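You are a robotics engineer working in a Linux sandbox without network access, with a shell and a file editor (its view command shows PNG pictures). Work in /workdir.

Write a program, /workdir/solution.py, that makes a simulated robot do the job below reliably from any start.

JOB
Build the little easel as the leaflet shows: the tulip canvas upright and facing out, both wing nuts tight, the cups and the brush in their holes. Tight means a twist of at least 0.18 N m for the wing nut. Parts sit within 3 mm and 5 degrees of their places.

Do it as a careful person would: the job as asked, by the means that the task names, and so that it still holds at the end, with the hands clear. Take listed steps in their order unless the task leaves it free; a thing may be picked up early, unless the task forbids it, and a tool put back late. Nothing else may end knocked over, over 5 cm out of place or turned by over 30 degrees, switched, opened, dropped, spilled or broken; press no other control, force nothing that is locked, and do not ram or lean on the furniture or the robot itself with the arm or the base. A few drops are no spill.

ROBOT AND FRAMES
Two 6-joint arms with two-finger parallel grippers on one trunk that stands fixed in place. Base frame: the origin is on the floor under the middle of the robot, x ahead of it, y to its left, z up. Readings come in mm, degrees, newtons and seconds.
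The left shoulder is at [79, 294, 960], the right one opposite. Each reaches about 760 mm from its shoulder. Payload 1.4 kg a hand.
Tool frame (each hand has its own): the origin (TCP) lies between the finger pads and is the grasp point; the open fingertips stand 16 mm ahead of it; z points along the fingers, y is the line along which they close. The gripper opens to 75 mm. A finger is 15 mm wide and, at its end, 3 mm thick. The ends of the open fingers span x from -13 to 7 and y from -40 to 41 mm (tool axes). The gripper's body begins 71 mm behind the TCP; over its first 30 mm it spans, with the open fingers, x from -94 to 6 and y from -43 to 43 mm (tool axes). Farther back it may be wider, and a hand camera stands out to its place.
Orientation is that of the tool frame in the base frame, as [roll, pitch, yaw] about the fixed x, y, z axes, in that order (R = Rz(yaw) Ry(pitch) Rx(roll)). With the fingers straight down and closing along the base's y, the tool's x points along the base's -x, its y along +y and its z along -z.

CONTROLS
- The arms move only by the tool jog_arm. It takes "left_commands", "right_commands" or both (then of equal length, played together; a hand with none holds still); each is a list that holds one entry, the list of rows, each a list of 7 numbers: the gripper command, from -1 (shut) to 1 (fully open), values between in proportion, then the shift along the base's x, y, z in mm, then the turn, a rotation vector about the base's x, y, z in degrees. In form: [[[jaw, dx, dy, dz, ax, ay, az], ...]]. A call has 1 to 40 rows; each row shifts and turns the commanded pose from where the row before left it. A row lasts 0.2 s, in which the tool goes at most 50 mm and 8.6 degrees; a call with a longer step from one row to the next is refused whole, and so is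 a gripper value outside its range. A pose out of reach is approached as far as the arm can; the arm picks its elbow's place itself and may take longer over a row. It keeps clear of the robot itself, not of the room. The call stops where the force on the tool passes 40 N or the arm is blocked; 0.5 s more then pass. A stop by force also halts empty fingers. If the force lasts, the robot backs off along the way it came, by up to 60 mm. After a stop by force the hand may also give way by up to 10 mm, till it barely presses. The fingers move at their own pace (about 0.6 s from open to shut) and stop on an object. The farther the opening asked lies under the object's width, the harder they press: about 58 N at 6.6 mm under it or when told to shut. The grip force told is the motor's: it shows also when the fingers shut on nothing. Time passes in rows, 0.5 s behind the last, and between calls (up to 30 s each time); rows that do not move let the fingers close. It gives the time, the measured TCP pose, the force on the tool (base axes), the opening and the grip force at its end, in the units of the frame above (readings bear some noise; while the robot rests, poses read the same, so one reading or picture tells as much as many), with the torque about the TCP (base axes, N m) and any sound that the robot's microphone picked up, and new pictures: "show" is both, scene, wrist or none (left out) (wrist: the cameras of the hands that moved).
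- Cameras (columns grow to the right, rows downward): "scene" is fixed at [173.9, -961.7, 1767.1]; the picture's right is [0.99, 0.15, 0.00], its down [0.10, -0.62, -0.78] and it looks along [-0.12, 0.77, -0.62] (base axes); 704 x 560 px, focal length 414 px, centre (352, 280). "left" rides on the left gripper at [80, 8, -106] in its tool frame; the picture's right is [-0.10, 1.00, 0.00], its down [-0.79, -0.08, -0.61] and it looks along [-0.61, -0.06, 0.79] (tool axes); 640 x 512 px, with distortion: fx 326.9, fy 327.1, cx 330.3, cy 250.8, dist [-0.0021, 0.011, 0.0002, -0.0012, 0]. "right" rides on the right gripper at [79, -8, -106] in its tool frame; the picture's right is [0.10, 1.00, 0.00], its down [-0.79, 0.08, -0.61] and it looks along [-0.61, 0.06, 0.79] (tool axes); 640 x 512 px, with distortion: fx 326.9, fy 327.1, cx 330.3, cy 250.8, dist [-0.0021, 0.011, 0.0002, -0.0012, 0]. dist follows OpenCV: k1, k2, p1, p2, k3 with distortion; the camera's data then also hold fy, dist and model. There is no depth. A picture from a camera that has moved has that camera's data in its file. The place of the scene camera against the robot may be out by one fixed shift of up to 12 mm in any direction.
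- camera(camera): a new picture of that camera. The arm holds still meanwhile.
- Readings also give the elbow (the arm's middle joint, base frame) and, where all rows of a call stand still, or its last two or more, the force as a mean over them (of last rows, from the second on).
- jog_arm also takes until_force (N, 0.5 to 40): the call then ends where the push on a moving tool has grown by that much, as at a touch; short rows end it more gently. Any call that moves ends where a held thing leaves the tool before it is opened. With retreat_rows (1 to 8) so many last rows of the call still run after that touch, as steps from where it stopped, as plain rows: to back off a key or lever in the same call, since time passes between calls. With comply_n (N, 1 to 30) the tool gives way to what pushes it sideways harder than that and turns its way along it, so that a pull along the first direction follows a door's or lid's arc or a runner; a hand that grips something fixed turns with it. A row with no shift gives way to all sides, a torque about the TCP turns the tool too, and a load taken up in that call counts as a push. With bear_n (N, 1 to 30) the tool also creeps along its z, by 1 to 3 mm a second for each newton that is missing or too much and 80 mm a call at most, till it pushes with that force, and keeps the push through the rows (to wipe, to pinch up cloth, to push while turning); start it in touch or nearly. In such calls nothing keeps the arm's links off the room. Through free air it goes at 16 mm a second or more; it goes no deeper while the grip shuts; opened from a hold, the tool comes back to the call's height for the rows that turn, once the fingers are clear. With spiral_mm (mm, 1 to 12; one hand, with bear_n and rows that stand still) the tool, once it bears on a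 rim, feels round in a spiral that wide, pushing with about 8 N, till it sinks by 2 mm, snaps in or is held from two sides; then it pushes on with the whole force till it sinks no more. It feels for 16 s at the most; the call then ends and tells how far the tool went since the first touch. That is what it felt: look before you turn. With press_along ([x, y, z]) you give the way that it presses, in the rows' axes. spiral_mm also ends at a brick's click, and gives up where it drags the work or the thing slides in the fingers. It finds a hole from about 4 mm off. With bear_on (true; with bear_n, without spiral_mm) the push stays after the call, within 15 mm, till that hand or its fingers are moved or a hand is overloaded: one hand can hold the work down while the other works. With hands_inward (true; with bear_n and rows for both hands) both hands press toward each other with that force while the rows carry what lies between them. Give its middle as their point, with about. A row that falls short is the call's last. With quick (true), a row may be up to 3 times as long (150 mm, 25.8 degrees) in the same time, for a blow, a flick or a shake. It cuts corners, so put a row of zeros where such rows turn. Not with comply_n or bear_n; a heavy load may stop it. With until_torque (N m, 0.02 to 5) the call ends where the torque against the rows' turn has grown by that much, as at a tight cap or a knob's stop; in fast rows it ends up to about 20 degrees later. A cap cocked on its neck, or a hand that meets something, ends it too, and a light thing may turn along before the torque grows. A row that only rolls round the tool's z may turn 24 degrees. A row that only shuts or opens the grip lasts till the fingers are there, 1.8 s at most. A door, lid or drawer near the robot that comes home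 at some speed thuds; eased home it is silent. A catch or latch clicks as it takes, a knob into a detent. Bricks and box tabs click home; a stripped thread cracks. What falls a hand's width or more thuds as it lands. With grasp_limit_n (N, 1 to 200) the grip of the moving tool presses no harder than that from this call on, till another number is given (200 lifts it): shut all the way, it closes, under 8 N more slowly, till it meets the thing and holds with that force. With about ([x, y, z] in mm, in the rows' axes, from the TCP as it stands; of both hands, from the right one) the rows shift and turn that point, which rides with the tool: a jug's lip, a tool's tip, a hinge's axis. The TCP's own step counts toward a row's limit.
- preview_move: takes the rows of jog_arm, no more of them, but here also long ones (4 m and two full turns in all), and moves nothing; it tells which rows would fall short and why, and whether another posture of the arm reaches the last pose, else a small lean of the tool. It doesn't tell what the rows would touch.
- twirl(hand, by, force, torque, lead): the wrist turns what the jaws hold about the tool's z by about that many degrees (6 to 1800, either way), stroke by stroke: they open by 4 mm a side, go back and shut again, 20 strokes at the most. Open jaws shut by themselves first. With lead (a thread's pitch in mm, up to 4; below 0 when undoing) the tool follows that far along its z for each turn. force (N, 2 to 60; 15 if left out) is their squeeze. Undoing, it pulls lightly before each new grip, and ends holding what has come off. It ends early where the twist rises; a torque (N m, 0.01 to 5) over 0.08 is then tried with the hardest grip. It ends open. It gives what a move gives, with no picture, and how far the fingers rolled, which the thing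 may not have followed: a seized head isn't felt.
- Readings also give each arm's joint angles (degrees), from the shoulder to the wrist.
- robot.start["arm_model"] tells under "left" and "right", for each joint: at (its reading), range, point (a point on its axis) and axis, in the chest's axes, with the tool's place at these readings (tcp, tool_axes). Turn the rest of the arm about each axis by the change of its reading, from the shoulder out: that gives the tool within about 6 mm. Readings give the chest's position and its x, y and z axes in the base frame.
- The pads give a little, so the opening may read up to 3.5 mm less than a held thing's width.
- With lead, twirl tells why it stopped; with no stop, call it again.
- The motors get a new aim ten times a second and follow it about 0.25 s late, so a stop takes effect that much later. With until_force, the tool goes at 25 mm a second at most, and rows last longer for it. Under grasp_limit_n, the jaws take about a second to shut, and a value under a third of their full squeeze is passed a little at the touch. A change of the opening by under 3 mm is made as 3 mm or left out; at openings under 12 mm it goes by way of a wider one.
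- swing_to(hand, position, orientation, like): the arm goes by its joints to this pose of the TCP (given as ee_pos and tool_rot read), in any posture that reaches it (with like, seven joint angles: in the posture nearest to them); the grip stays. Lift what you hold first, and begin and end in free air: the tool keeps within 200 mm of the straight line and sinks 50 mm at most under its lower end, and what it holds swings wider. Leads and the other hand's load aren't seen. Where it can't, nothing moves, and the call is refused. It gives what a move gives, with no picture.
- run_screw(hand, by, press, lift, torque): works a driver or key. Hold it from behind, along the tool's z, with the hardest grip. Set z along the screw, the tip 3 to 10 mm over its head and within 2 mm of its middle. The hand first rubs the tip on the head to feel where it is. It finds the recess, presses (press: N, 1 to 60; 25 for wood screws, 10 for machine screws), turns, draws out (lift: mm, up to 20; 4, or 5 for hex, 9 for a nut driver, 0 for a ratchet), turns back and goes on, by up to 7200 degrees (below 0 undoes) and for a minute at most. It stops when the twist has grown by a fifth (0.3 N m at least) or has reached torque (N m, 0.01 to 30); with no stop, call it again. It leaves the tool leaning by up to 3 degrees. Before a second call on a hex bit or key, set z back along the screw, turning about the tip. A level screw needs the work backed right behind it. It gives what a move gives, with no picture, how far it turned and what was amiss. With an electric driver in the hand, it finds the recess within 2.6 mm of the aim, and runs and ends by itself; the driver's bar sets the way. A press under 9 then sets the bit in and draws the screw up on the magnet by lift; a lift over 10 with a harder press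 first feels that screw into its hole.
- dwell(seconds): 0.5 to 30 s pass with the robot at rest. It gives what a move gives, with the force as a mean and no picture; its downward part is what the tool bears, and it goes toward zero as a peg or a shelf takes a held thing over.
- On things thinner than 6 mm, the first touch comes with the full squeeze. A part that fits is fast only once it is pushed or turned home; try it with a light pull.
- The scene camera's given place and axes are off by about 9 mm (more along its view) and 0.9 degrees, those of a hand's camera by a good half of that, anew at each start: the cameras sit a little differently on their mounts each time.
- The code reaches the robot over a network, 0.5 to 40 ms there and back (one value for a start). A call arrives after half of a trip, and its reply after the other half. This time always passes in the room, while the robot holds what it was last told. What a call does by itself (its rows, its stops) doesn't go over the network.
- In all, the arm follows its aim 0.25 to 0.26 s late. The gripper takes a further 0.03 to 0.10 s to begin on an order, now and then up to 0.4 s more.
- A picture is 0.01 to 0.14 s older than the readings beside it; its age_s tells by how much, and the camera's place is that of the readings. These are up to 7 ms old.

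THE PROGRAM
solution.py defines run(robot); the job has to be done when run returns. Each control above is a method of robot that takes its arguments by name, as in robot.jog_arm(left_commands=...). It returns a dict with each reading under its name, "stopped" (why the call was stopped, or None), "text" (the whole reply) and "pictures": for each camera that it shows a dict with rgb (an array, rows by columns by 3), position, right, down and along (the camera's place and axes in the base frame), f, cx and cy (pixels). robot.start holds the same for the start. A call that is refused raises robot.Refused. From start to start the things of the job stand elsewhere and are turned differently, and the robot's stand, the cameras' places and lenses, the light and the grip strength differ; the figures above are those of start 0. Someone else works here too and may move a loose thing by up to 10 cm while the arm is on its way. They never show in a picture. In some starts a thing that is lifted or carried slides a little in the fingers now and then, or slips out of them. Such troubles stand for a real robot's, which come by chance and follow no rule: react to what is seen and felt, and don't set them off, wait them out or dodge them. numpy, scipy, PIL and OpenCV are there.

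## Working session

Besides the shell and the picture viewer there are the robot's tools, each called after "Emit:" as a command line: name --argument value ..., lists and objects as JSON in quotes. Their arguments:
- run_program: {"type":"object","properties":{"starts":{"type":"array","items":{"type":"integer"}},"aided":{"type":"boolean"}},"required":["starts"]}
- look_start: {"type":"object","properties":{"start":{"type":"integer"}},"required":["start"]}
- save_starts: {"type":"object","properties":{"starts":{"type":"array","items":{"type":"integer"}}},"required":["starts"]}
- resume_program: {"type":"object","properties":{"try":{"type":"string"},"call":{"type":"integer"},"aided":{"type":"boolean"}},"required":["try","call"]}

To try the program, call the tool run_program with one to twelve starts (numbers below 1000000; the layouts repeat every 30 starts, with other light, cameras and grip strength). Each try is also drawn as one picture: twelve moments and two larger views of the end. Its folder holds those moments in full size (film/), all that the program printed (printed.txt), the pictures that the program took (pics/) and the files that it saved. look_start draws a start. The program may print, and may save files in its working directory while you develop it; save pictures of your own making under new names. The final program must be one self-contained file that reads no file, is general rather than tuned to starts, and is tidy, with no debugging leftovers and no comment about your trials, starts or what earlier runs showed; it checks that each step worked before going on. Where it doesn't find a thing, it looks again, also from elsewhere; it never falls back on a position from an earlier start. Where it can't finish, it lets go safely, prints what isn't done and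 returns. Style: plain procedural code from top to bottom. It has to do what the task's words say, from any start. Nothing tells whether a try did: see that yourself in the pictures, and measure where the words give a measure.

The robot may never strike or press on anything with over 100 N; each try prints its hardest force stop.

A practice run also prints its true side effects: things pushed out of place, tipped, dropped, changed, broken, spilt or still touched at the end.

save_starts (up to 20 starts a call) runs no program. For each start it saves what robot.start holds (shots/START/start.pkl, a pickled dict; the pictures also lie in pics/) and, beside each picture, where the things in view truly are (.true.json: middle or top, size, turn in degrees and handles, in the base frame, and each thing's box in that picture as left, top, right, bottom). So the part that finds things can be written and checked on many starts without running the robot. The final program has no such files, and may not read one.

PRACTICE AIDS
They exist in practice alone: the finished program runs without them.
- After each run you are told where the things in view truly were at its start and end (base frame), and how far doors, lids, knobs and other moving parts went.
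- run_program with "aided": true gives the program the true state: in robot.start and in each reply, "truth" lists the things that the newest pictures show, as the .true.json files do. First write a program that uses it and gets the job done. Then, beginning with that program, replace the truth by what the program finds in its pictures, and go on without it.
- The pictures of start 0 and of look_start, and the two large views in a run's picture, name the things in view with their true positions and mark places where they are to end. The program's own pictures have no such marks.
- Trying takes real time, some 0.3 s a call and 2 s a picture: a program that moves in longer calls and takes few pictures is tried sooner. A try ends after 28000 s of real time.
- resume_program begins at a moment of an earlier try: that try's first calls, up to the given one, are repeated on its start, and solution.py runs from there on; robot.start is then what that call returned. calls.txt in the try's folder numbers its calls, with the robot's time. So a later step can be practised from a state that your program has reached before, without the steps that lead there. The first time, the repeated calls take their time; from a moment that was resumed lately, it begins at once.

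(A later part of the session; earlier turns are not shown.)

```bash
cd /workdir && cat src/plan.py src/find.py
```

```text
# ---------------------------------------------------------------- keeping clear

def bounds(model):
    """The model's bodies as boxes (low and high corner) in its own frame."""
    return np.array([(body['corners'].min(0), body['corners'].max(0)) for body in model['solids']])


@functools.lru_cache(200)
def hand_balls(width):
    """The hand with its camera as balls (x, y, z, radius) in the tool frame."""
    rows = [(14.5, 1.5, -3.5, 2), (8, 2, -10, 3), (0, 2.8, -17, 3), (-10, 3.8, -25, 4), (-22, 6, -33, 3), (-35, 9, -41, 3),
            (-48, 11.5, -53, 3), (-66, 13, -80, 4)]
    balls = [(x, s * (width / 2 + r), z, r) for z, r, back, count in rows for x in np.linspace(back, 5.6 - r, count) for s in (-1, 1)]
    balls += [(x, y, -82, 21) for x in (-76, -44, -12) for y in (-27, 0, 27)]
    balls += [(-48, 0, -125, 40), (-46, 0, -160, 42), (0, 0, -122, 13), (25, 0, -122, 13), (50, 0, -122, 13)]
    return np.array(balls)


def fill(model, size=17.0):
    """Balls that cover a model."""
    balls = []
    for low, high in bounds(model):
        counts = np.ceil((high - low) / size).astype(int)
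        cell = (high - low) / counts
        balls += [(*(low + cell * (np.array(i) + 0.5)), norm(cell) / 2) for i in np.ndindex(*counts)]
    return np.array(balls)


def balls_on(links, hand, width, load=None):
    """The centres (stack, ball, xyz) and radii of the balls that make up an arm with these links, its hand and its load."""
    own = np.vstack([hand_balls(round(width)), [87, 9 * SIDE[hand], -115, 18]] + ([] if load is None else [load]))
    centres = [apply(links[6], own[:, :3]), apply(links[4], [(0, 0, 0), (52, 0, 0), (0, 0, 74)]),
               apply(links[2], [(0, 0, 0), (65, 0, 55), (125, 0, 60), (185, 0, 60)])]
    return np.concatenate(centres, -2), np.concatenate([own[:, 3], [42, 36, 45, 48, 42, 40, 40]])


def arm_balls(hand, q, width, load=None):
    return balls_on(frame(S['errors'][hand][12:15]) @ np.array(chain(hand, true_joints(hand, q))), hand, width, load)


def boxes_of(model, pose):
    return [(inv(pose), low, high) for low, high in bounds(model)]


def without(*names):
    return {name: thing for name, thing in S['things'].items() if name not in names}


def scenery(things):
    """Boxes for the robot's stand and for these things."""
    boxes = [(np.eye(4), np.array(low, float), np.array(high, float)) for low, high in ROBOT]
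    return boxes + [box for thing in things.values() for box in boxes_of(thing['model'], thing['pose'])]


def arm_boxes(hand, q, width=75, load=None, margin=0):
    centres, radii = arm_balls(hand, q, width, load)
    return [(np.eye(4), c - r - margin, c + r + margin) for c, r in zip(centres, radii) if r > 5]


def obstacles(hand):
    """All that an arm has to keep off just now, but the table top."""
    other = OTHER[hand]
    return scenery(S['things']) + S['keep_off'] + arm_boxes(other, angles(other), opening(other), load_of(other), 25)


def room(centres, radii, boxes, cap=40.0):
    """The least distance (at most cap) from each stack's balls to the boxes."""
    least = np.full(len(centres), cap)
    lows, highs = (centres - radii[:, None]).min(1) - cap, (centres + radii[:, None]).max(1) + cap
    for T, low, high in boxes:
        middle, half = apply(inv(T), (low + high) / 2), np.abs(T[:3, :3].T) @ (high - low) / 2
        near = np.nonzero(((middle + half > lows) & (middle - half < highs)).all(1))[0]
        if len(near):
            out = np.abs(apply(T, centres[near]) - (low + high) / 2) - (high - low) / 2
            distance = norm(np.maximum(out, 0)) + np.minimum(out.max(-1), 0) - radii
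            least[near] = np.minimum(least[near], distance.min(1))
    return least


def clearances(hand, q, width, boxes, load=None, floor=TABLE):
    """The room round the whole arm, and round its bulky parts.

    The robot shuns its own body by its readings and as if its fingers were open, so that arm must be clear of it too.
    """
    centres, radii = arm_balls(hand, q, width, load)
    height, big = centres[..., 2] - radii - floor + np.where(radii < 4, 8, 0), radii > 12
    bulk = np.minimum(room(centres[:, big], radii[big], boxes), room(*balls_on(chain(hand, q), hand, 71), scenery({})))
    return np.min([room(centres[:, ~big], radii[~big], boxes), height.min(1), bulk], 0), bulk


def clearance(*arguments):
    return clearances(*arguments)[0]


def finely(path, step):
    """The path of joint angles cut up so that no point of the arm goes more than about step mm at a time."""
    return np.vstack([np.linspace(a, b, int(np.abs(b - a) @ LEVERS / step) + 2) for a, b in zip(path, path[1:])])


def route(hand, start, goal, width, boxes, load=None):
    """Joint angles to pass on a free way from start to goal, or None. The room asked for grows away from both ends."""
    ends = np.array([start, goal])
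    tight = np.minimum(clearance(hand, ends, width, boxes, load, TABLE + 35) - 1.5, 3)
    places = true_pose(hand, ends)
    chance = np.random.default_rng(0)

    def free(path, most):
        q = finely([start] + path, 14)
        gone = norm(true_pose(hand, q)[:, None, :3, 3] - places[:, :3, 3])
        needed = np.minimum(most, (tight + np.where(tight < 0, 0.15, most / 150) * gone).min(1))
        return all((clearance(hand, q[some], width, boxes, load, TABLE + 35) >= needed[some]).all()
                   for some in (slice(None, None, 7), slice(None)))

    def beside(T, offset):
        return np.clip(solve_arm(hand, frame(offset) @ T)[0], Q_LOW + 4, Q_HIGH - 4)

    def ways():
        yield [goal]
        for level in np.arange(places[:, 2, 3].min() + 40, 1180, 40):
            yield [beside(T, UP * (level - T[2, 3])) for T in places if level > T[2, 3]] + [goal]
        for attempt in range(300):
            first, last = (beside(T, chance.uniform([-80, -60, 0], [70, 60, 150]) * chance.uniform(0.2, 1)) for T in places)
            middle = (first + last) / 2 + chance.normal(0, 1, 6) * [15, 15, 15, 20, 15, 20] - [0, 20, 0, 0, 0, 0]
            yield [first, np.clip(middle, Q_LOW + 4, Q_HIGH - 4), last, goal]

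    return next((path for most in (22, 12, 6) for path in ways() if free(path, most)), None)


LEVERS = np.array([7, 7, 6, 4, 3, 2])
PLATFORM = block(-150, 163, -436, 436, 795, 860)
ROBOT = [((-150, -441, 790), (168, 441, 865)), ((-78, -78, 860), (78, 78, 1800)),
         ((-10, 230, 860), (130, 370, 1025)), ((-10, -370, 860), (130, -230, 1025))]


# ---------------------------------------------------------------- finding things

CELL = 2.0
GRID = np.stack(np.meshgrid(np.arange(100, 860, CELL), np.arange(-820, 840, CELL), [TABLE], indexing='ij'), -1)[:, :, 0]
COARSE = cv2.resize(GRID, None, fx=1 / 5, fy=1 / 5)
# Each colour's log(red / green) and log(blue / green), less the table's, and how far each may stray from that.
TINTS = {'table': ((0, -0.05), (0.12, 0.3)), 'wood': ((0.4, -0.14), (0.17, 0.25)), 'dark': ((0.6, -0.12), (0.22, 0.3)),
         'brass': ((0.37, -0.7), (0.3, 0.45)), 'blue': ((-0.22, 0.6), (0.3, 0.35)), 'paper': ((0.25, 0.15), (0.2, 0.3)),
         'steel': ((0.3, 0.08), (0.17, 0.2)), 'red': ((1.0, -0.1), (0.55, 0.45))}


def likeness(view, *colours):
    """How much each pixel is of each of these colours."""
    level = np.log(cv2.GaussianBlur(np.float32(view['rgb']), (0, 0), 0.7) + 3)
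    tint = level[..., ::2] - level[..., 1:2]
    green = tint[::3, ::3][(tint[::3, ::3] < [-0.02, -0.2]).all(-1) & (view['blocked'][::3, ::3] == 0)]
    tint -= np.median(green, 0) if len(green) > 300 else np.float32([-0.12, -0.41])
    away = [(tint - np.float32(TINTS[colour][0])) / np.float32(TINTS[colour][1]) for colour in colours]
    return np.dstack([np.clip(1.5 - np.hypot(part[..., 0], part[..., 1]), 0, 1) for part in away])


def pixels(view, points, mask=None):
    """Where the points lie in the view, and how finely it shows a level face there; with a mask, zero on it and outside."""
    P = apply(inv(view['pose']), points)
    uv, shown = project(view, P), P[..., 2] > 40
    shown &= ~hidden(points.reshape(-1, 3), view['pose'][:3, 3], PLATFORM['solids'], 3).reshape(shown.shape)
    if mask is not None:
        shown &= (uv > 2).all(-1) & (uv < np.array(mask.shape[::-1]) - 3).all(-1) & (sample(mask, uv) == 0)
    return uv, shown * (view['pose'][2, 3] - points[..., 2]) * 300 ** 2 / norm(P) ** 3


def covered(view):
    """The pixels that the hand and the known things take up."""
    mask = view['blocked']
    for thing in S['things'].values():
        mask = cover(view, thing['model'], inv(view['pose']) @ thing['pose'], 2, mask)
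    return mask


def from_above(views, colour, levels):
    """A map of the table: 1 where something of that colour stands between the levels, -1 where it is bare, 0 if unknown."""
    total, weights = 0, 0.02
    for view in views:
        layers = np.dstack([likeness(view, colour, 'table'), np.float32(covered(view) == 0)])
        coarse = np.float32([np.dstack(pixels(view, COARSE + level * UP)) for level in levels])
        maps = [cv2.resize(rough, GRID.shape[1::-1]) for rough in coarse]
        found = np.array([cv2.remap(layers, np.ascontiguousarray(fine[..., :2]), None, cv2.INTER_LINEAR) for fine in maps])
        weight = maps[0][..., 2] * (found[..., 2].min(0) > 0.99)
        total, weights = total + weight * (found[..., 0].min(0) - found[..., 1].max(0)), weights + weight
    return total / weights


def find_table(views):
    """Notes the low and the high corner of the green table top."""
    green = cv2.blur(from_above(views, 'wood', [0]), (5, 5)) < -0.3
    labels = cv2.connectedComponents(cv2.morphologyEx(green.astype(np.uint8), cv2.MORPH_OPEN, np.ones((7, 7))))[1]
    sizes = np.bincount(labels.ravel()) * (np.arange(labels.max() + 1) > 0)
    S['table'] = np.percentile(GRID[sizes[labels] > sizes.max() / 10][:, :2], [0.2, 99.8], axis=0)


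def on_table(points, margin):
    return ((points[..., :2] > S['table'][0] + margin) & (points[..., :2] < S['table'][1] - margin)).all(-1)


def footprint(model, pose, border):
    """A filter that answers to the model's outline from above, with bare table round it."""
    bodies = [apply(pose, body['corners']) for body in model['solids']]
    bodies = [corners[:, 1::-1] / CELL for corners in bodies if corners[:, 2].min() < 15]
    half = int(np.abs(np.vstack(bodies)).max()) + border + 2
    inside = np.zeros((2 * half + 1,) * 2, np.uint8)
    for corners in bodies:
        cv2.fillConvexPoly(inside, cv2.convexHull(np.round((corners + half) * 8).astype(np.int32)), 1, shift=3)
    outside = cv2.dilate(inside, np.ones((2 * border + 1,) * 2)) - inside
    return np.float32(inside / inside.sum() - outside / outside.sum())


def centred(model, rest):
    """The resting pose, shifted so that the middle of what lies on the table is at the origin."""
    corners = apply(rest, np.vstack([body['corners'] for body in model['solids']]))
    low = corners[corners[:, 2] < 15]
    return frame(-(low.min(0) + low.max(0)) / 2 * [1, 1, 0]) @ rest


def guesses(views, kind, count):
    """The likeliest places of a thing of that kind, by its colour and its outline from above, each with its score."""
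    model = KINDS[kind].get('sign', KINDS[kind]['model'])
    rest, seen = centred(model, KINDS[kind]['rest']), from_above(views, KINDS[kind]['colour'], KINDS[kind]['levels'])
    best, yaws = np.zeros(seen.shape, np.float32), np.zeros(seen.shape)
    for yaw in range(0, 360, 5 if np.ptp(bounds(model)) > 60 else 15):
        score = cv2.filter2D(seen, -1, footprint(model, rz(yaw) @ rest, 3))
        yaws[score > best], best = yaw, np.maximum(score, best)
    best *= on_table(GRID, 10)
    for _ in range(count):
        cell = np.unravel_index(best.argmax(), best.shape)
        yield best[cell], [frame(GRID[cell]) @ rz(yaws[cell] + flip) @ rest for flip in ((0, 60, 120) if kind == 'nut' else (0, 180))]
        best[norm(GRID - GRID[cell]) < 20] = 0


def mouth_shown(view, pose):
    """Over 0 if the cup's end in view is as the pose has it, dark if open and bright if closed; 0 if no end shows."""
    eye = unit(apply(inv(pose), view['pose'][:3, 3]) - 21 * UP)
    side = apply(rz(np.arange(-50, 51, 10)), 16.5 * unit(eye * [1, 1, 0]) + 21 * UP)
    uv, weight = pixels(view, apply(pose, np.vstack([(0, 0, 42 * (eye[2] > 0)), side])), view['blocked'])
    blue = sample(np.float32(view['rgb'][..., 2]), uv)
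    log('mouth', eye[2], blue[0] / np.median(blue[1:]), weight[0])
    return eye[2] * (0.4 * np.median(blue[1:]) - blue[0]) * (abs(eye[2]) > 0.35 and weight[0] > 0.4)


def judge(views, name, reach):
    """Refines a thing's place in the views. Gives the share of its edges that they bear out."""
    thing = S['things'][name]
    results = [sight(view, name, reach, max(reach, 4)) for view in views]
    weights = np.array([r['count'] / norm(r['C'][:3, 3]) for r in results]) ** 2 + 1e-9
    trust = weights * np.array([r['support'] for r in results]) ** 6 + 1e-15
    thing['pose'] = nudged(thing['pose'], np.average([gap(thing['pose'], r['pose'])[[0, 1, 5]] for r in results], 0, trust))
    if thing['kind'] == 'tipped cup' and sum(mouth_shown(view, thing['pose']) for view in views) <= 0:
        return 0
    return np.average([r['support'] for r in results], 0, weights) * min(max(r['count'] for r in results) / 45, 1)


def locate(views, name, hints=(), least=0.85):
    """Searches the views for a thing, among all that is not known yet, and notes it if found. Gives the places that look like it."""
    kind, masks, found = name.split()[0], [covered(view) for view in views], []
    points, ways = KINDS[kind]['model']['points'], [kind] + ['tipped cup'] * (kind == 'cup' and len(hints) > 0)
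    tries = [(0.3 if k else 0.6, [pose]) for k, pose in enumerate(hints)]
    for k, (score, poses) in enumerate(tries + [guess for way in ways for guess in guesses(views, way, 5) if guess[0] > 0.42]):
        shown = [np.sqrt(pixels(view, apply(poses[0], points), mask)[1].clip(0)).sum() for view, mask in zip(views, masks)]
        best = [tinted(views[k]) for k in np.argsort(shown)[-3:]]
        for pose in poses:
            S['things'][name] = easel(pose) if kind == 'base' else new_thing(kind, pose)
            judge(best, name, np.clip(np.ptp(points, axis=0).max() / 12, 5, 30))
            support = judge(best, name, 2) * on_table(S['things'][name]['pose'][:3, 3], 0)
            thing = S['things'].pop(name)
            inside = room(apply(thing['pose'], fill(thing['model'], 8)[:, None, :3]), np.zeros(1), scenery(S['things'])) < 0
            if inside.mean() < 0.25 or k < len(hints):
                found.append((support + score / 3, support, score, thing))
    log('locate', name, *[np.array(f[1:3]) for f in sorted(found, key=lambda f: -f[0])[:4]])
    found.sort(key=lambda f: -f[0])
    S['things'].update([(name, thing) for total, support, score, thing in found if support > least - 0.35 and total > least][:1])
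    return [apply(thing['pose'], points.mean(0)) for total, support, score, thing in found if score > 0.62]


def learn_from_base(views):
    """Finds the base while the arms' errors are still unknown, and learns them from where each view shows it."""
    def fits(pose, reach):
        return [fit(view, BASE, best_shift(view, BASE, inv(view['pose']) @ pose, reach), [30, 30, 30, 8, 8, 8],
                    widths=(8, 6, 4, 2.5, 1.5, 1, 0.8)) for view in views]

    poses = [pose for score, pair in guesses(views, 'base', 2) for pose in pair]
    pose, results = max(((pose, fits(pose, 45)) for pose in poses), key=lambda p: sum(r['support'] ** 4 * r['count'] for r in p[1]))
    S['marks'] = [pose]
    for _ in range(3):
        good = [(view, r) for view, r in zip(views, results) if r['support'] > 0.75 and r['count'] > 100]
        log('base', S['marks'][0][:2, 3], yaw_of(S['marks'][0]), [(r['count'], round(r['support'], 2)) for r in results if r['count']])
        if not good:
            raise Trouble('the base was not found')
        S['sights'] = []
        for view, result in good:
            note_sight(view, result, 0)
        calibrate()
        for view in views:
            view['pose'] = camera_pose(view['hand'], view['q'])
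        results = fits(S['marks'][0], 8)
    S['things']['base'] = easel(S['marks'][0])


SPOTS = GRID[30::8, ::8].reshape(-1, 3) + 8 * UP


def look_round(wanted, nearest):
    """Takes a view, from that distance or farther, of as much as it can of the spots of the table that are wanted."""
    options = []
    for hand in SIDE:
        for point, distance in zip(S['chance'].choice(SPOTS, 6, p=wanted / wanted.sum()), nearest + np.array([0, 0, 60, 60, 120, 180])):
            for T in lookouts(hand, point, distance, scenery(S['things']) + S['keep_off'])[:5]:
                view = dict(S['blank'][hand], pose=T @ S['mount'][hand])
                options.append((wanted @ np.minimum(pixels(view, SPOTS, covered(view))[1], (240 / nearest) ** 2), hand, T))
    for gain, hand, T in sorted(options, key=lambda option: -option[0])[:5]:
        with contextlib.suppress(Trouble):
            park(OTHER[hand])
            travel(hand, T, 75)
            return [look(hand)]
    return []


def on_rack():
    """Places on the rack's plate and ridges where a washer might lie."""
    seats = [(x, y, 16) for x in (-10, 0, 10) for y in (-55, -100)] + [(x, y, 8) for x in (-15, -5, 5, 15) for y in (-32, -38, -72, -82, -116)]
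    taken = np.array([thing['pose'][:3, 3] for thing in S['things'].values()])
    return [pose for pose in S['things']['rack']['pose'] @ frame(seats) if norm(pose[:3, 3] - taken).min() > 18]


def hunt(name, views=()):
    """Looks for a thing till it is found: round where it was, wherever else it could lie, and closely at what is like it."""
    views, wanted, hints = list(views), on_table(SPOTS, 15) * np.clip(8 - SPOTS[:, 0] / 100, 1e-3, 1), []
    lost = S['things'].get(name)
    if lost:
        corners = apply(lost['pose'], np.vstack([body['corners'] for body in lost['model']['solids']]))
        if corners[:, 2].max() > TABLE + 20:
            for hand in SIDE:
                park(hand)
            S['keep_off'] = [(np.eye(4), corners.min(0) - [100, 100, 0], corners.max(0) + [100, 100, 0])]
        hints = [S['things'].pop(name)['pose']] + (on_rack() if lost['kind'] == 'washer' else [])
        wanted *= 0.01 + np.exp(-(norm((SPOTS - corners.mean(0))[:, :2]) / 90) ** 2)
    fresh, suspects, visited = views, [], [np.zeros(3)]
    for attempt in range(16):
        for some in ([views, fresh][:1 + (len(views) > len(fresh))] if fresh else []):
            suspects = (locate(some, name, hints, 0.85 - 0.011 * attempt) if name not in S['things'] else []) + suspects
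        if name in S['things']:
            S['things'][name]['hunted'] = True
            if name == 'canvas':
                turn_tulips_front(views, lost['pose'][:3, 1])
            S['doubts'].discard(name)
            S['keep_off'] = []
            return views
        for view in fresh:
            wanted *= np.exp(-2.5 * pixels(view, SPOTS, covered(view))[1].clip(0, 1))
        if suspects and 2 * len(visited) < attempt + 3:
            visited.append(min(suspects, key=lambda spot: (norm(spot - visited) < 25).sum()))
            fresh = look_round(np.exp(-norm(SPOTS - visited[-1]) / 15), 170)
        else:
            fresh = look_round(wanted, 220)
        views = views + fresh
    S['things'].update({name: lost} if lost else {})
    raise Trouble('the ' + name + ' was not found')


def turn_tulips_front(views, back=np.zeros(3)):
    """Gives the canvas the pose, of the two that its outline allows, that has the red of the tulips on its front.

    The way that its back faced before, if known, counts as well.
    """
    thing = S['things']['canvas']
    red = {-1: [0.05 * thing['pose'][:3, 1] @ back], 1: [0.0]}
    for view in views:
        side = int(np.sign(apply(inv(thing['pose']), view['pose'][:3, 3])[1]))
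        face = np.stack(np.meshgrid(np.arange(-60, 60, 2), [6 * side], np.arange(35, 80, 2)), -1).reshape(-1, 3)
        uv, weight = pixels(view, apply(thing['pose'], face), view['blocked'])
        red[side] += [sample(likeness(view, 'red')[..., 0], uv[weight > 0]).mean() - 0.02] if (weight > 0).mean() > 0.7 else []
    log('tulips', red)
    if sum(red[1]) > sum(red[-1]):
        thing['pose'] = thing['pose'] @ rz(180)


SURVEY = [(250, 440, 990, -70, 0), (400, 370, 1020, 5, 25), (300, 330, 1000, 0, 0), (300, 200, 990, -90, 0),
          (330, 110, 1000, -80, 22), (400, 110, 1020, -15, 25), (310, 100, 990, -20, 0)]
SOUGHT = ['leaflet', 'ledge', 'rack', 'clamp', 'upright 1', 'upright 2', 'crossbar', 'stand',
          'cup 1', 'cup 2', 'peg 1', 'peg 2', 'nut 1', 'nut 2']


def add_contents(name, views):
    """Adds the parts that a holder holds."""
    things = S['things']
    if name == 'stand':
        things['stand']['model'] = STAND
        things['canvas'] = new_thing('canvas', things['stand']['pose'] @ shift(z=5))
        turn_tulips_front(views)
    if name == 'rack':
        for part, seat in (('brush', (0, 0, 4)), ('washer 1', (0, -55, 16)), ('washer 2', (0, -100, 16))):
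            things[part] = new_thing(part.split()[0], things['rack']['pose'] @ shift(*seat))


def survey():
    """Learns the arms' errors and finds all that is on the table."""
    views = []
    park('right')
    for hand in SIDE:
        park(hand)
        find_camera(hand)
        for place in SURVEY:
            travel(hand, posture(hand, *place))
            views.append(look(hand))
        park(hand)
    find_table(views)
    learn_from_base(views)
    find_table(views)
    for name in SOUGHT:
        locate(views, name)
        if name in S['things']:
            add_contents(name, views)
    for name in SOUGHT:
        if name not in S['things']:
            views = hunt(name, views)
            add_contents(name, views)
    log('things', {name: np.round([*thing['pose'][:2, 3], yaw_of(thing['pose'])]).tolist() for name, thing in S['things'].items()}, S['table'])
```

```bash
cd /workdir && sed -n 560,1116p src/work.py
```

```text
def watch(step, goal):
    """Takes the free hand to a new place from which its camera best sees the held part meet its place."""
    held, W = S['held'], S['things']['base']['pose']
    hand, mate, easel_known = OTHER[held['hand']], *easel_parts(step)
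    tips = np.array(step['tips'], float)
    point = apply(W @ frame(step['out'] * step['lead']) @ goal, tips.mean(0))
    boxes = obstacles(hand)
    for T in (way_in(step, goal, 0), way_in(step, goal, step['lead'])):
        boxes += arm_boxes(held['hand'], solve_arm(held['hand'], T)[0], 75, load_of(held['hand']), 20)
    options = np.concatenate([lookouts(hand, point, distance, boxes)[:25] for distance in (200, 250, 310)])
    part = tool(held['hand']) @ held['pose']
    own = unit((inv(part) @ camera_pose(held['hand'], angles(held['hand'])))[:3, 3] - tips.mean(0))
    known = np.diag(1 / np.square([2.0] * 6))
    known[:3, :3] += (np.eye(3) - np.outer(own, own)) / 0.6 ** 2
    across = np.diag([1, 0.1, 0.1] if step['kind'] == 'canvas' else 1 - 0.8 * np.abs(step['out']))
    doubts = []
    for T in options:
        view = dict(S['blank'][hand], pose=T @ S['mount'][hand])
        for_part, for_mate = around(view)
        C, E, X = inv(view['pose']) @ part, inv(view['pose']) @ W, adjoint(inv(part) @ W)
        spread = X @ np.linalg.inv(edge_info(view, mate, E, for_mate) + easel_known) @ X.T + slop(C, tips.mean(0))
        info = edge_info(view, held['model'], C, for_part)
        spread = np.linalg.inv(known + np.linalg.solve(np.eye(6) + info @ spread, info))
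        at_tips = [across @ goal[:3, :3] @ adjoint(frame(-tip))[:3] for tip in tips]
        doubts.append(np.sqrt(max(np.trace(A @ spread @ A.T) for A in at_tips)) + 0.5 * np.exp(-norm(gap(tool(hand), T)[:3]) / 70))
    for k in np.argsort(doubts)[:4]:
        try:
            travel(hand, options[k], 75)
            log('watch', len(options), np.sort(doubts)[[0, len(doubts) // 2]], options[k][:3, 3])
            return [hand]
        except Trouble:
            continue
    return []


def see_base(view, reach=5):
    """Fits the base to the view, near where it was last seen."""
    base = S['things']['base']
    prior, others = inv(view['pose']) @ base['pose'], in_front(view, 'base')
    start = best_shift(view, base['model'], prior, reach, others)
    result = fit(view, base['model'], start, [6, 6, 1.5, 0.3, 0.3, 2], others, (4, 2.5, 1.5, 1, 0.8), prior)
    result['pose'] = view['pose'] @ result['C']
    log_fit(view, 'base', base['model'], result, others, gap(base['pose'], result['pose']))
    return result


def follow_base(views, reach=5):
    """Notes where the base has been pushed to, if it has. True if it was seen."""
    base = S['things']['base']
    good = [r for r in (see_base(view, reach) for view in views) if r['support'] > 0.65 and r['count'] > 70]
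    if good:
        moved = np.average([gap(base['pose'], r['pose'])[[0, 1, 5]] for r in good], 0, [r['count'] ** 2 for r in good])
        if norm(moved[:2]) > 2.5 or abs(moved[2]) > 0.6:
            log('easel moved', moved)
            base['pose'] = nudged(base['pose'], moved)
    return len(good) > 0


def see_mate(view, step, others):
    """Fits the part of the easel that the step's part goes into."""
    mate, known = easel_parts(step)
    prior = inv(view['pose']) @ S['things']['base']['pose']
    starts = (prior, best_shift(view, mate, prior, 9, others))
    result = max((fit(view, mate, start, known, others, (3, 2, 1.5, 1, 0.8), prior) for start in starts), key=lambda r: r['support'])
    log_fit(view, 'mate', mate, result, others, untwist(inv(prior) @ result['C']))
    return result


def known_about(T, shifts, turns):
    """A prior in a model's frame, from spreads along and about the axes of a frame T in it."""
    back = adjoint(inv(T))
    return back.T @ np.diag(1 / np.square([*shifts, *turns])) @ back


def evidence(result, prior, hold, spread, least=0):
    """What a fit's edges alone tell about the change from its prior, given a further spread: a weight and a pull."""
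    damp = np.linalg.inv(np.eye(6) + result['info'] @ spread) * (result['support'] > 0.45 and result['count'] > least)
    return damp @ result['info'], damp @ (result['info'] + hold) @ untwist(inv(prior) @ result['C'])


def see_held(view, others):
    """Fits the held part in its own hand's view, and follows it if it has slid between the pads."""
    held = S['held']
    to_camera = inv(view['pose']) @ tool(held['hand'])
    prior, pads = to_camera @ held['taken'], inv(held['taken']) @ PAD
    hold = known_about(pads, (1, 0.25, 1), (0.4, 0.7, 0.4))
    result = fit(view, held['model'], prior, hold, others, (2.5, 1.5, 1, 0.8))
    if result['support'] < (0.5 if result['count'] < 80 else 0.75):
        loose = known_about(pads, (4, 0.4, 4), (0.7, 6, 0.7))
        starts = [prior @ pads @ shift(x, 0, z) @ ry(turn) @ inv(pads) for x, z, turn in SLIDES]
        best = max((fit(view, held['model'], start, loose, others, prior=prior) for start in starts), key=lambda r: r['support'])
        if best['support'] > max(result['support'] + 0.15, 0.65):
            log('slid in the hand', result['support'], best['support'], untwist(inv(prior @ pads) @ best['C'] @ pads))
            prior, hold = best['C'], hold / 4
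            held.update(taken=inv(to_camera) @ prior, slid=True)
            result = fit(view, held['model'], prior, hold, others, (1.5, 1, 0.8))
    log_fit(view, 'held ' + held['name'], held['model'], result, others, untwist(inv(prior @ pads) @ result['C'] @ pads))
    return result['support'], hold, *evidence(result, prior, hold, slop(prior, pads[:3, 3]))


SLIDES = [(0, 0, 0), (0, 0, 4), (4, 0, 0), (-4, 0, 0), (0, 0, 6), (0, 0, -6), (0, 0, 13), (0, 0, -13)]


def line_up(step, hands):
    """Measures how the held part stands to its place in the easel, with the cameras of these hands, its own first.

    Two small errors are weighed, both in the part's frame: of the hand against the easel, and of the part in the hand.
    True if the part was seen in the hand.
    """
    held, views = S['held'], [look(hand) for hand in hands]
    seen = follow_base(views)
    W, tip = S['things']['base']['pose'], np.mean(step['tips'], 0)
    known = easel_parts(step)[1]
    support, hold, weight, own_pull = see_held(views[0], around(views[0])[0])
    X = inv(W) @ tool(held['hand']) @ held['taken']
    total, pull, both = np.zeros((12, 12)), np.concatenate([np.zeros(6), own_pull]), np.hstack([np.eye(6)] * 2)
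    total[:6, :6], total[6:, 6:] = known_about(inv(held['taken']), (2.5, 2.5, 2.5), (0.5, 0.5, 0.5)), hold + weight
    for view in views:
        for_part, for_mate = around(view)
        prior = inv(view['pose']) @ W
        mate = see_mate(view, step, for_mate)
        seen |= mate['support'] > 0.4
        if view is views[0]:
            weight, more = evidence(mate, prior, known, slop(prior, apply(X, tip)))
            total[:6, :6] += adjoint(X).T @ weight @ adjoint(X)
            pull[:6] -= adjoint(X).T @ more
        elif mate['support'] > 0.45:
            so_far, A = both @ np.linalg.solve(total, pull), adjoint(inv(X))
            spread = A @ np.linalg.inv(mate['info'] + known) @ A.T + slop(mate['C'] @ X, tip)
            hold = np.linalg.inv(both @ np.linalg.solve(total, both.T) + spread) / 2
            prior = mate['C'] @ X @ twist(so_far)
            starts = (prior, mate['C'] @ inv(W) @ tool(held['hand']) @ held['pose'])
            part = max((fit(view, held['model'], start, hold, for_part, (3, 2, 1.5, 1, 0.8), prior) for start in starts),
                       key=lambda r: r['support'])
            log_fit(view, held['name'], held['model'], part, for_part, untwist(inv(prior) @ part['C']))
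            if 'slid' in held and part['support'] < 0.58:
                raise Trouble('the ' + held['name'] + ' has slid in the fingers')
            weight, more = evidence(part, prior, hold, spread, 27)
            total += both.T @ weight @ both
            pull += both.T @ (more + weight @ so_far)
    if not seen:
        S['doubts'].add('base')
        raise Trouble('the easel is not where it was')
    change = np.linalg.solve(total, pull)
    log('line_up', change, np.sqrt(np.diag(both @ np.linalg.solve(total, both.T))))
    held['pose'] = held['taken'] @ twist(both @ change)
    return support > 0.5


def ramp(keys):
    """Rows between key rows; the first number of a key tells how many rows lead to it."""
    keys = np.array(keys, float)
    return np.concatenate([keys[:1, 1:]] + [np.linspace(a[1:], b[1:], int(b[0]) + 1)[1:] for a, b in zip(keys, keys[1:])])


def leaning(step, goal, signs):
    """The tool's poses, forces and bearing points that work a part in: it lands leaning, so that one edge dips into the
    hole, slides till that edge meets the hole's wall, and is then set straight."""
    held, W = S['held'], S['things']['base']['pose']
    out = W[:3, :3] @ step['out']
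    u, v = signs[0] * W[:3, 0], signs[1] * np.cross(out, W[:3, 0])
    mouth = frame(out * step['lead']) @ W @ goal @ inv(held['pose'])
    tips = apply(held['pose'], np.array(step['tips'], float))
    first = tips[(apply(mouth, tips) @ u).argmax()]
    lean, swing = (5.0, 0.0) if len(tips) == 1 else (3.0, 1.3)
    # rows, lean to u and to v, swing of the far tip, slide along u and v, height, force along u and v, press, way to the middle
    k = ramp([(0, lean, 5, -swing, -2.2, -2.2, 5, 0, 0, 0, 0), (4, lean, 5, -swing, -2.2, -2.2, -1.5, 0, 0, 0, 0),
              (2, lean, 5, -swing, -2.2, -2.2, -1.5, 0, 0, 1, 0), (6, lean, 5, -swing, 1.2, 1.2, -1.5, 0.7, 0.7, 1, 0),
              (2, lean, 5, -swing, 1.2, 1.2, -3, 0.7, 0.7, 1.2, 0), (5, 0, 5, -swing, 0, 1.2, -4, 0, 0.7, 1.2, 1),
              (5, 0, 5, swing, 0, 1.2, -4, 0, 0.7, 1.2, 1), (5, 0, 0, 0, 0, 0, -5, 0, 0, 1.5, 1),
              (2, 0.7, 0, 0, 0, 0, -5, 0, 0, 1.8, 1), (2, -0.7, -1, 0, 0, 0, -5, 0, 0, 1.8, 1), (2, 0, 0, 0, 0, 0, -5, 0, 0, 1.8, 1)])
    k[:, 5] = np.maximum(k[:, 5], -0.9 / stiffness(held['hand'], mouth, first, out))
    u2, v2, pivot = step['sense'] * u, step['sense'] * v, apply(mouth, first)
    turns = rot(k[:, :3] @ [np.cross(out, u), np.cross(out, v), np.cross(v2, u)])
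    poses = frame(pivot + k[:, 3:6] @ [u2, v2, out], turns) @ frame(-pivot) @ mouth
    return poses, k[:, 6:9] @ [u2, v2, -out], first + k[:, 9:] * (tips.mean(0) - first)


def height_of(step, goal):
    """How far the held part's tips still are from home, the farthest of them."""
    held, W = S['held'], S['things']['base']['pose']
    tips = np.array(step['tips'], float)
    return ((apply(inv(W) @ tool(held['hand']) @ held['pose'], tips) - apply(goal, tips)) @ step['out']).max()


def way_in(step, goal, height):
    """The tool's pose with the held part so high over its home."""
    return S['things']['base']['pose'] @ frame(step['out'] * height) @ goal @ inv(S['held']['pose'])


def turned(T, point, turns):
    """The tool's pose turned about one of its points by each of the rotation vectors."""
    return frame(apply(T, point), rot(turns)) @ frame(-apply(T, point)) @ T


def relax(hand):
    """Takes the strain off a hand that is held fast."""
    for _ in range(2):
        drive(hand, [tool(hand)] * 2)


def press_home(step, goal, hands):
    """Pushes the entered part home, harder and with a wiggle where it sticks. True if it got there."""
    held, W = S['held'], S['things']['base']['pose']
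    hand, out, tip = held['hand'], W[:3, :3] @ step['out'], apply(held['pose'], np.mean(step['tips'], 0))
    S['goal'][hand] = way_in(step, goal, max(min(height_of(step, goal), step['lead'] - 5), 0))
    glide(hand, way_in(step, goal, -1), 6, push=-out * step['force'][0] / 2, point=tip)
    log('home?', height_of(step, goal), off_by(hand, way_in(step, goal, 0), tip))
    T = way_in(step, goal, 0)
    wiggle = np.array([(1, 0), (0, 1), (-1, 0), (0, -1), (0, 0), (0, 0)]) @ [W[:3, 0], np.cross(out, W[:3, 0])] * 0.8
    for force in step['force']:
        drive(hand, turned(T, tip, wiggle), -out * force, tip, (6, 2))
        log('pushed', force, height_of(step, goal), off_by(hand, T, tip), gap(T, tool(hand))[3:], S['now'][hand + '_force'])
        if height_of(step, goal) < 0.8:
            break
    drive(hand, [way_in(step, goal, min(height_of(step, goal), 0))] * 2, -out / 2, tip, (6, 2))
    log('eased', height_of(step, goal), off_by(hand, T, tip))
    return height_of(step, goal) < 3


def centre_home(step, goal, hands):
    """Stands the canvas down in the middle of the groove, along which it can slide."""
    held, along = S['held'], S['things']['base']['pose'][:3, 0]
    hand, lead = held['hand'], 0.0
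    for attempt in range(6):
        S['goal'][hand], T = tool(hand), frame(along * lead) @ way_in(step, goal, 0)
        settle(hand, shift(z=4) @ T, held['pose'][:3, 3], 1.0, tries=2)
        drive(hand, shift(z=np.array([2, 0, -1, -1, -1])) @ T, -np.array([0, 0, 0, 1, 2])[:, None] * UP, held['pose'][:3, 3])
        line_up(step, hands)
        aside = off_by(hand, way_in(step, goal, 0), held['pose'][:3, 3]) @ along
        log('aside', aside, height_of(step, goal))
        if abs(aside) < 1.0:
            break
        lead -= aside / 2
    return height_of(step, goal) < 3


def caught(step, goal, hands):
    """True if the nut is seen to have sunk far enough onto its stud for the thread to hold it."""
    line_up(step, hands)
    log('caught?', height_of(step, goal))
    return height_of(step, goal) < step['lead'] - 2.6


def drop_home(step, goal, hands):
    """Lowers the washer till the fingertips are just over the crossbar. True if it is seen to be on the stud."""
    held = S['held']
    S['goal'][held['hand']] = way_in(step, goal, height_of(step, goal))
    glide(held['hand'], way_in(step, goal, 4), 2)
    seen = line_up(step, hands)
    off = off_by(held['hand'], way_in(step, goal, 0), held['pose'][:3, 3])
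    log('home?', seen, off, (tool(held['hand']) @ held['pose'])[2, 2])
    return seen and norm(off[:2]) < 8 and off[2] < 8.8


def twist_in(step, goal, hands):
    """Twists the entered peg on, under a push that the loose base can bear. True if it is far enough in to stay."""
    held = S['held']
    hand, out, tip = held['hand'], S['things']['base']['pose'][:3, :3] @ step['out'], apply(held['pose'], step['tips'][0])
    for force in step['force']:
        k = ramp([(0, 0, force / 2), (2, 0, force)] + [(3, 8, force), (3, -8, force)] * 4 + [(3, 0, force)])
        drive(hand, turned(way_in(step, goal, max(height_of(step, goal) - 2, 0)), tip, k[:, :1] * out), -k[:, 1:] * out, tip)
        drive(hand, [way_in(step, goal, height_of(step, goal))] * 3)
        line_up(step, hands)
        depth = step['lead'] - height_of(step, goal)
        log('twisted', force, depth, off_by(hand, way_in(step, goal, 0), tip))
        if not 1.5 < depth < 6:
            break
    return depth > 4.8


def enter(step, goal, signs):
    """Leans the held part into the mouth of its place, and follows it a little if it gives way."""
    hand, (poses, forces, points) = S['held']['hand'], leaning(step, goal, signs)
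< truncated lines 275-281 >
..., goal) - 1.5)] * 2, forces[-1], points[-1])


def insert(step, goal, hands):
    """Works the held part into the mouth of its place and then home."""
    held, lead = S['held'], step['lead']
    hand, out = held['hand'], S['things']['base']['pose'][:3, :3] @ step['out']
    strokes = np.array([leaning(step, goal, signs)[0][[0, 6, 14, 24]] for signs in step['leans']])
    q, slack = solve_arm(hand, strokes)
    free = clearance(hand, q.reshape(-1, 6), opening(hand), obstacles(hand)).reshape(slack.shape)
    ease = np.minimum(slack.min(1), 6) + np.minimum(free.min(1), 3) * 2
    order = [int(k) for k in np.argsort(-ease) if ease[k] > min(ease.max() - 2, 4)]
    log('leans', slack.min(1), free.min(1), order)
    for attempt in range(12):
        settle(hand, way_in(step, goal, lead + 6), apply(held['pose'], np.mean(step['tips'], 0)), 1.5, out, 2)
        if attempt % 4 == 3:
            hands[1:] = watch(step, goal) or hands[1:]
        line_up(step, hands)
        if height_of(step, goal) > lead - step['bite']:
            enter(step, goal, step['leans'][order[attempt % len(order)]])
        log('entered?', attempt, height_of(step, goal) - lead)
        if height_of(step, goal) < lead - step['bite'] and step['finish'](step, goal, hands):
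            return
        drive(hand, [tool(hand)] * 2)
    raise Trouble('the ' + held['name'] + ' did not go in')


def bring(step, goal):
    """Takes the held part to just before its place, and the other hand to where it can watch. Gives the hands that see it."""
    hand = S['held']['hand']
    travel(hand, S['things']['base']['pose'] @ frame(step['hover']) @ goal @ inv(S['held']['pose']))
    hands = [hand] + watch(step, goal)
    line_up(step, hands)
    return hands


# ---------------------------------------------------------------- checking a fitted part, and pinching a peg home

def see_fitted(view, name, step):
    """How the part that was let go sits in the easel, or None if the view doesn't show it there; and the easel's pose."""
    thing = S['things'][name]
    follow_base([view])
    thing['pose'] = S['things']['base']['pose'] @ thing['seat']
    mate, slide = see_mate(view, step, in_front(view, 'base')), 4 * (step['kind'] == 'peg')
    prior, others = mate['C'] @ thing['seat'], in_front(view, name)
    hold = firmness(thing['seat'], 1.2 + slide * np.abs(step['out']), (1.5, 1.5, 1.5))
    starts = [mate['C'] @ frame(step['out'] * way * slide) @ thing['seat'] for way in {0, -1, 1, -2, -3, 2} if slide or way == 0]
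    part = max((fit(view, thing['model'], start, hold, others, (3, 2, 1.5, 1, 0.8)) for start in starts), key=lambda r: r['support'])
    seat, line = inv(mate['C']) @ part['C'], unit(apply(inv(mate['C']), (0, 0, 0)) - thing['seat'][:3, 3])
    off = gap(thing['seat'], seat)[:3] * (1 - np.abs(step['out']) * (slide > 0))
    log_fit(view, 'placed ' + name, thing['model'], part, others, gap(step['goal'], seat))
    log('placed', name, view['hand'], mate['support'], part['count'], part['support'], gap(step['goal'], seat)[:3], norm(off - line * (off @ line)))
    there = part['support'] > 0.56 and part['count'] > 20 and norm(off - line * (off @ line)) < 3
    return seat if there else None, view['pose'] @ mate['C']


def is_there(name, step):
    """True if a hand's camera shows the part in its place, from where the hands are or from another side."""
    hands = [S['things'][name]['by'], OTHER[S['things'][name]['by']]] * 3
    for turn in range(step['kind'] == 'canvas', 6):
        if see_fitted(look(hands[turn]) if turn < 2 else look_at(hands[turn], name, 160 + 20 * turn), name, step)[0] is not None:
            return True
    return False


PINCH = np.array([-3.0, 0.0, 7.0])


def pinch_costs(hand, step, things, least=2):
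    """The least cost of setting the fingers before a peg and behind its upright, first straight and then askew.

    Gives that cost and, in the base's frame, the tool's two poses; the hand comes from the upright's outer side.
    """
    outward = 90 - 90 * np.sign(step['goal'][0, 3])
    flip, pitch, roll, askew = np.array([(180 * (pitch > 0), pitch, roll, askew) for pitch in (-46, -50, -55, -60, 60, 63)
                                         for roll in (0, -4, 4) for askew in (-33, 33)]).T
    poses = np.array([step['goal'] @ shift(y=-4) @ rx(roll) @ rz(outward + flip + turn) @ ry(-pitch) @ frame(R=DOWN) @ frame(-PINCH)
                      for turn in np.outer([0, 1, 1 / 3, 2 / 3], askew)])
    stations = np.concatenate([poses, shift(y=-8) @ poses[:1], shift(y=-8) @ poses[:1] @ shift(z=-30), poses[1:] @ shift(z=-30)])
    cost = effort(hand, things['base']['pose'] @ stations, 75, scenery(things), least) + np.abs(roll) / 4 + (pitch > 0)
    return cost.min(), poses[:2, cost.argmin()]


def pinch(hand, end, width):
    """Shuts the fingers bit by bit from that opening on, while the tool goes to end, and opens them again."""
    poses = np.concatenate([[S['goal'][hand]] * 3, between(S['goal'][hand], end, 10), [end] * 4])
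    S['goal'][hand] = end
    send(hand, forward(hand, beyond(hand, solve_arm(hand, poses)[0])), ramp([(0, width + 8), (3, width), (10, 29), (3, 25)])[:, 0], grasp_limit_n=200)
    log('pinched', opening(hand), S['now'][hand + '_gripper_force'], gap(end, tool(hand)))
    set_grip(hand, 68)


def pinch_home(name, step):
    """Squeezes the entered peg into its upright. True once it is seen to be home.

    The straight pinch ends when the peg's tip comes out behind and meets the finger; the askew one leaves room for the tip,
    and a last straight one sets the peg square again.
    """
    costs, poses = both_hands(pinch_costs, step, S['things'])
    log('pinch', costs)
    if np.isinf(costs.min()):
        raise Trouble('there is no room to press the ' + name + ' home')
    hand, (straight, askew) = list(SIDE)[costs.argmin()], poses[costs.argmin()]
    park(OTHER[hand])
    travel(hand, S['things']['base']['pose'] @ shift(y=-6) @ straight @ shift(z=-30), 75)
    for attempt in range(5):
        seat, W = see_fitted(look(hand), name, step)
        log_truth(name)
        if seat is not None:
            S['things'][name]['seat'] = seat
        proud = (S['things'][name]['seat'] - step['goal'])[:3, 3] @ step['out']
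        if seat is not None and proud < 1.5 + 0.3 * attempt or seat is None and attempt > 0:
            break
        if proud > 6:
            settle(hand, W @ shift(y=1 - proud / 2) @ straight, PINCH, 1.5, tries=2, width=75)
            pinch(hand, W @ shift(y=-1) @ straight, 38 + proud)
        glide(hand, W @ straight)
        settle(hand, W @ shift(y=-1) @ askew, PINCH, 1.5, tries=2)
        pinch(hand, W @ askew, 44)
        glide(hand, W @ shift(y=2) @ straight)
        pinch(hand, S['goal'][hand], 46)
        glide(hand, W @ straight @ shift(z=-30), width=75)
    return seat is not None and proud < 2.7


# ---------------------------------------------------------------- tightening a wing nut

def wrench_costs(hand, step, things, least=2, ends=np.arange(0, 360, 15), span=90):
    """The least cost of turning a nut on its stud by span degrees, so that the grip ends at one of these yaws; that grip and yaw."""
    W, G = things['base']['pose'], grip_poses('nut')
    stations = np.array([shift(z=z) @ rz(turn) for z in (3, 9) for turn in np.linspace(-8, span + 6, 5)] + [shift(z=35) @ rz(span)])
    T = frame(apply(W, step['goal'][:3, 3])) @ rz(ends)[:, None] @ stations[:, None, None] @ G
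    others = boxes_of(block(-22, 22, -22, 22, 0, 24), W @ shift(-2 * step['goal'][0, 3]) @ step['goal'])
    cost = effort(hand, T.reshape(len(T), -1, 4, 4), 46, scenery(things) + others, least).reshape(T.shape[1:3])
    cost += own_costs('nut') + distrust(hand, T[0])
    turn, grip = np.unravel_index(cost.argmin(), cost.shape)
    return cost.min(), G[grip], ends[turn]


def reach_nut(name, step, ends, span):
    """Takes the hand that can best turn the nut so to just over it. Gives that hand, its grip and the yaw to end at, or None."""
    costs, grips, ends = both_hands(wrench_costs, step, without(name), 2, ends, span)
    log('wrench', costs, ends)
    if np.isinf(costs.min()):
        return None
    hand, grip, end = list(SIDE)[costs.argmin()], grips[costs.argmin()], ends[costs.argmin()]
    at = S['things']['base']['pose'] @ S['things'][name]['seat']
    S['failed'].append(dict(hand=hand, T=frame(at[:3, 3]) @ rz(end - 8) @ grip))
    park(OTHER[hand])
    travel(hand, frame(at[:3, 3] + 25 * UP) @ rz(end + span) @ grip, 46)
    return hand, grip, end


def note_nut(name, pose):
    S['things'][name].update(pose=pose, seat=inv(S['things']['base']['pose']) @ pose)


def see_nut(hand, name, sure=0.62):
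    """Notes where the nut stands and how it is turned; other turns are tried unless the fit is sure. True if it is there."""
    view, pose = look(hand), S['things']['base']['pose'] @ S['things'][name]['seat']
    prior = inv(view['pose']) @ pose
    best = fit(view, NUT, best_shift(view, NUT, prior, 6), [2, 2, 1, 0.5, 0.5, 1.5], (), (3, 2, 1.5, 1, 0.8), prior)
    if best['support'] < sure:
        starts = [best_shift(view, NUT, prior @ rz(turn), 12) for turn in range(0, 180, 12)]
        other = max((fit(view, NUT, start, [3, 3, 1, 0.5, 0.5, 5]) for start in starts), key=lambda r: r['support'])
        best = other if other['support'] > best['support'] + 0.04 else best
    seen = view['pose'] @ best['C']
    log_fit(view, 'nut', NUT, best, (), gap(pose, seen))
    note_nut(name, frame(seen[:3, 3]) @ rz(yaw_of(seen)) if best['support'] > 0.55 else pose)
    return best['support'] > 0.55


def grip_nut(hand, name, grip, yaw):
    """Shuts the fingers on the nut with the grip at that yaw. Gives the nut's place."""
    at = frame(S['things'][name]['pose'][:3, 3])
    settle(hand, at @ rz(yaw) @ grip, inv(grip)[:3, 3], 1.2, tries=2)
    set_grip(hand, 0, 2, grasp_limit_n=200)
    return at


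def free_nut(hand, name, grip, start, then=()):
    """Opens the fingers and goes on through the poses then. Notes how far they have turned the nut since that yaw."""
    thing, turn = S['things'][name], wrap(start - yaw_of(tool(hand) @ inv(grip)))
    note_nut(name, thing['pose'] @ rz(-turn))
    thing['turned'] = thing.get('turned', 0) + turn
    S['failed'] = S['failed'] if turn < 20 else []
    drive(hand, [tool(hand)] * 3 + list(then), pace=(30, 8), width=46)


def twist_on(hand):
    """The clockwise torque (N m) of the fingers, from how far the soft joints trail their command."""
    q = angles(hand)
    J = leverage(hand, q, PAD[:3, 3]) / STIFFNESS[:, None]
    usual = np.diag(np.square(0.25 / np.array([5, 5, 5, 0.08, 0.08, 2])))
    return -np.linalg.solve(J.T @ J + usual, J.T @ (joints(hand, S['aim'][hand])[0] - q))[5]


def run_down(name, step):
    """Gives the nut quarter turns, held by its hub and by its wing tips in turn, till it bites. False if it isn't on the stud."""
    plan, misses = reach_nut(name, step, np.arange(0, 360, 15), 90), 0
    if plan is None:
        raise Trouble('there is no room to turn the ' + name)
    hand, grip, end = plan
    for stroke in range(32):
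        seen = see_nut(hand, name)
        start = min(end + 12 + (yaw_of(S['things'][name]['pose']) - end - 12) % 90, end + 96)
        at = grip_nut(hand, name, grip, start)
        misses = misses + 1 if opening(hand) < 9 else 0
        free = misses or drive(hand, at @ rz(np.linspace(start, end, 13)[1:]) @ grip, pace=(30, 8), until_torque=0.15)
        yaw = end + wrap(yaw_of(tool(hand) @ inv(grip)) - end)
        log('stroke', start - end, yaw - end, opening(hand), twist_on(hand))
        if misses > 2 or not misses and (not free or yaw > end + 1.3):
            break
        free_nut(hand, name, grip, start, at @ rz(np.linspace(yaw, end + 90, 13)) @ grip)
    relax(hand)
    free_nut(hand, name, grip, start)
    retreat(hand, 25)
    return see_nut(hand, name, 1) or seen or not misses


def tighten(name, step):
    """Turns the nut on bit by bit, by its wing tips or else by its hub. True once it takes about twice the twist asked for."""
    before = yaw_of(S['things'][name]['pose'])
    for across, span, width in ((94, 30, 26), (0, 60, 9)):
        plan = reach_nut(name, step, before + across - span - np.array([0, 180]), span)
        if plan:
            break
    else:
        return False
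    hand, grip, end = plan
    see_nut(hand, name)
    start = end + span + np.clip(wrap(yaw_of(S['things'][name]['pose']) - before, 180), -6, 6)
    at, twists, tight = grip_nut(hand, name, grip, start), [0, 0, 0], False
    for yaw in np.arange(start - 3, end - 7, -3):
        if tight or opening(hand) < width or not drive(hand, [at @ rz(yaw) @ grip] * 3):
            break
        twists.append(twist_on(hand))
        log('tighten', start - yaw, opening(hand), twists[-1], S['now'][hand + '_ft_torque'][2])
        tight = (twists[-1] > 0.42 or min(twists[-4:]) > 0.32) and S['now'][hand + '_ft_torque'][2] > 0.2
    relax(hand)
    free_nut(hand, name, grip, start)
    retreat(hand, 25)
    see_nut(hand, name, 1)
    return tight


def screw_down(name, step):
    """Runs the nut down and tightens it. False if it isn't on the stud."""
    for attempt in range(9):
        if attempt % 3 == 0 and not run_down(name, step):
            return False
        if tighten(name, step) and S['things'][name]['turned'] > 1200:
            log('screwed', S['things'][name]['turned'])
            return True
    raise Trouble('the ' + name + ' could not be tightened')


# ---------------------------------------------------------------- the leaflet's steps

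def step(kind, place, lead, hover, tips=((0, 0, 0),), out=UP, force=(2.5, 5, 10), sense=1, bite=3.2, finish=press_home,
         leans=((1, 1), (1, -1), (-1, -1), (-1, 1))):
    return dict(kind=kind, goal=shift(*place), lead=lead, hover=np.array(hover, float), tips=tips, out=np.array(out, float),
                force=force, sense=sense, bite=bite, finish=finish, leans=leans)


ENDS = [(x, 0, 0) for x in POSTS]
ONE_WAY = ((1, -1), (-1, -1))
STEPS = ([step('upright', (x, 35, 0), 18, (0, 0, 48), [(0, 0, -18)]) for x in POSTS[::-1]]
         + [step('peg', (x, 27.2, 22), 20, (0, -42, 18), [(0, 20, 0)], (0, -1, 0), (2.5, 3, 3.5),
                 bite=1.2, finish=twist_in, leans=ONE_WAY) for x in POSTS]
         + [step('ledge', (0, 35, 29), 131, (0, 0, 178), ENDS, sense=-1),
            step('canvas', (0, 16.3, 42), 13, (0, -22, 42), ENDS, finish=centre_home, leans=ONE_WAY),
            step('clamp', (0, 35, 132), 28, (0, 0, 75), ENDS, sense=-1),
            step('crossbar', (0, 35, 160), 23, (0, 0, 48), ENDS, sense=-1)]
         + [step('washer', (x, 35, 172), 11, (0, 0, 36), sense=-1, bite=2.8, finish=drop_home) for x in POSTS]
         + [step('nut', (x, 35, 174), 9, (0, 0, 34), sense=-1, bite=0.8, finish=caught) for x in POSTS]
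         + [step('cup', (x, -50, -20), 20, (0, 0, 48)) for x in (-45, 45)] + [step('brush', (103, -48, -20), 20, (0, 0, 48))])
```

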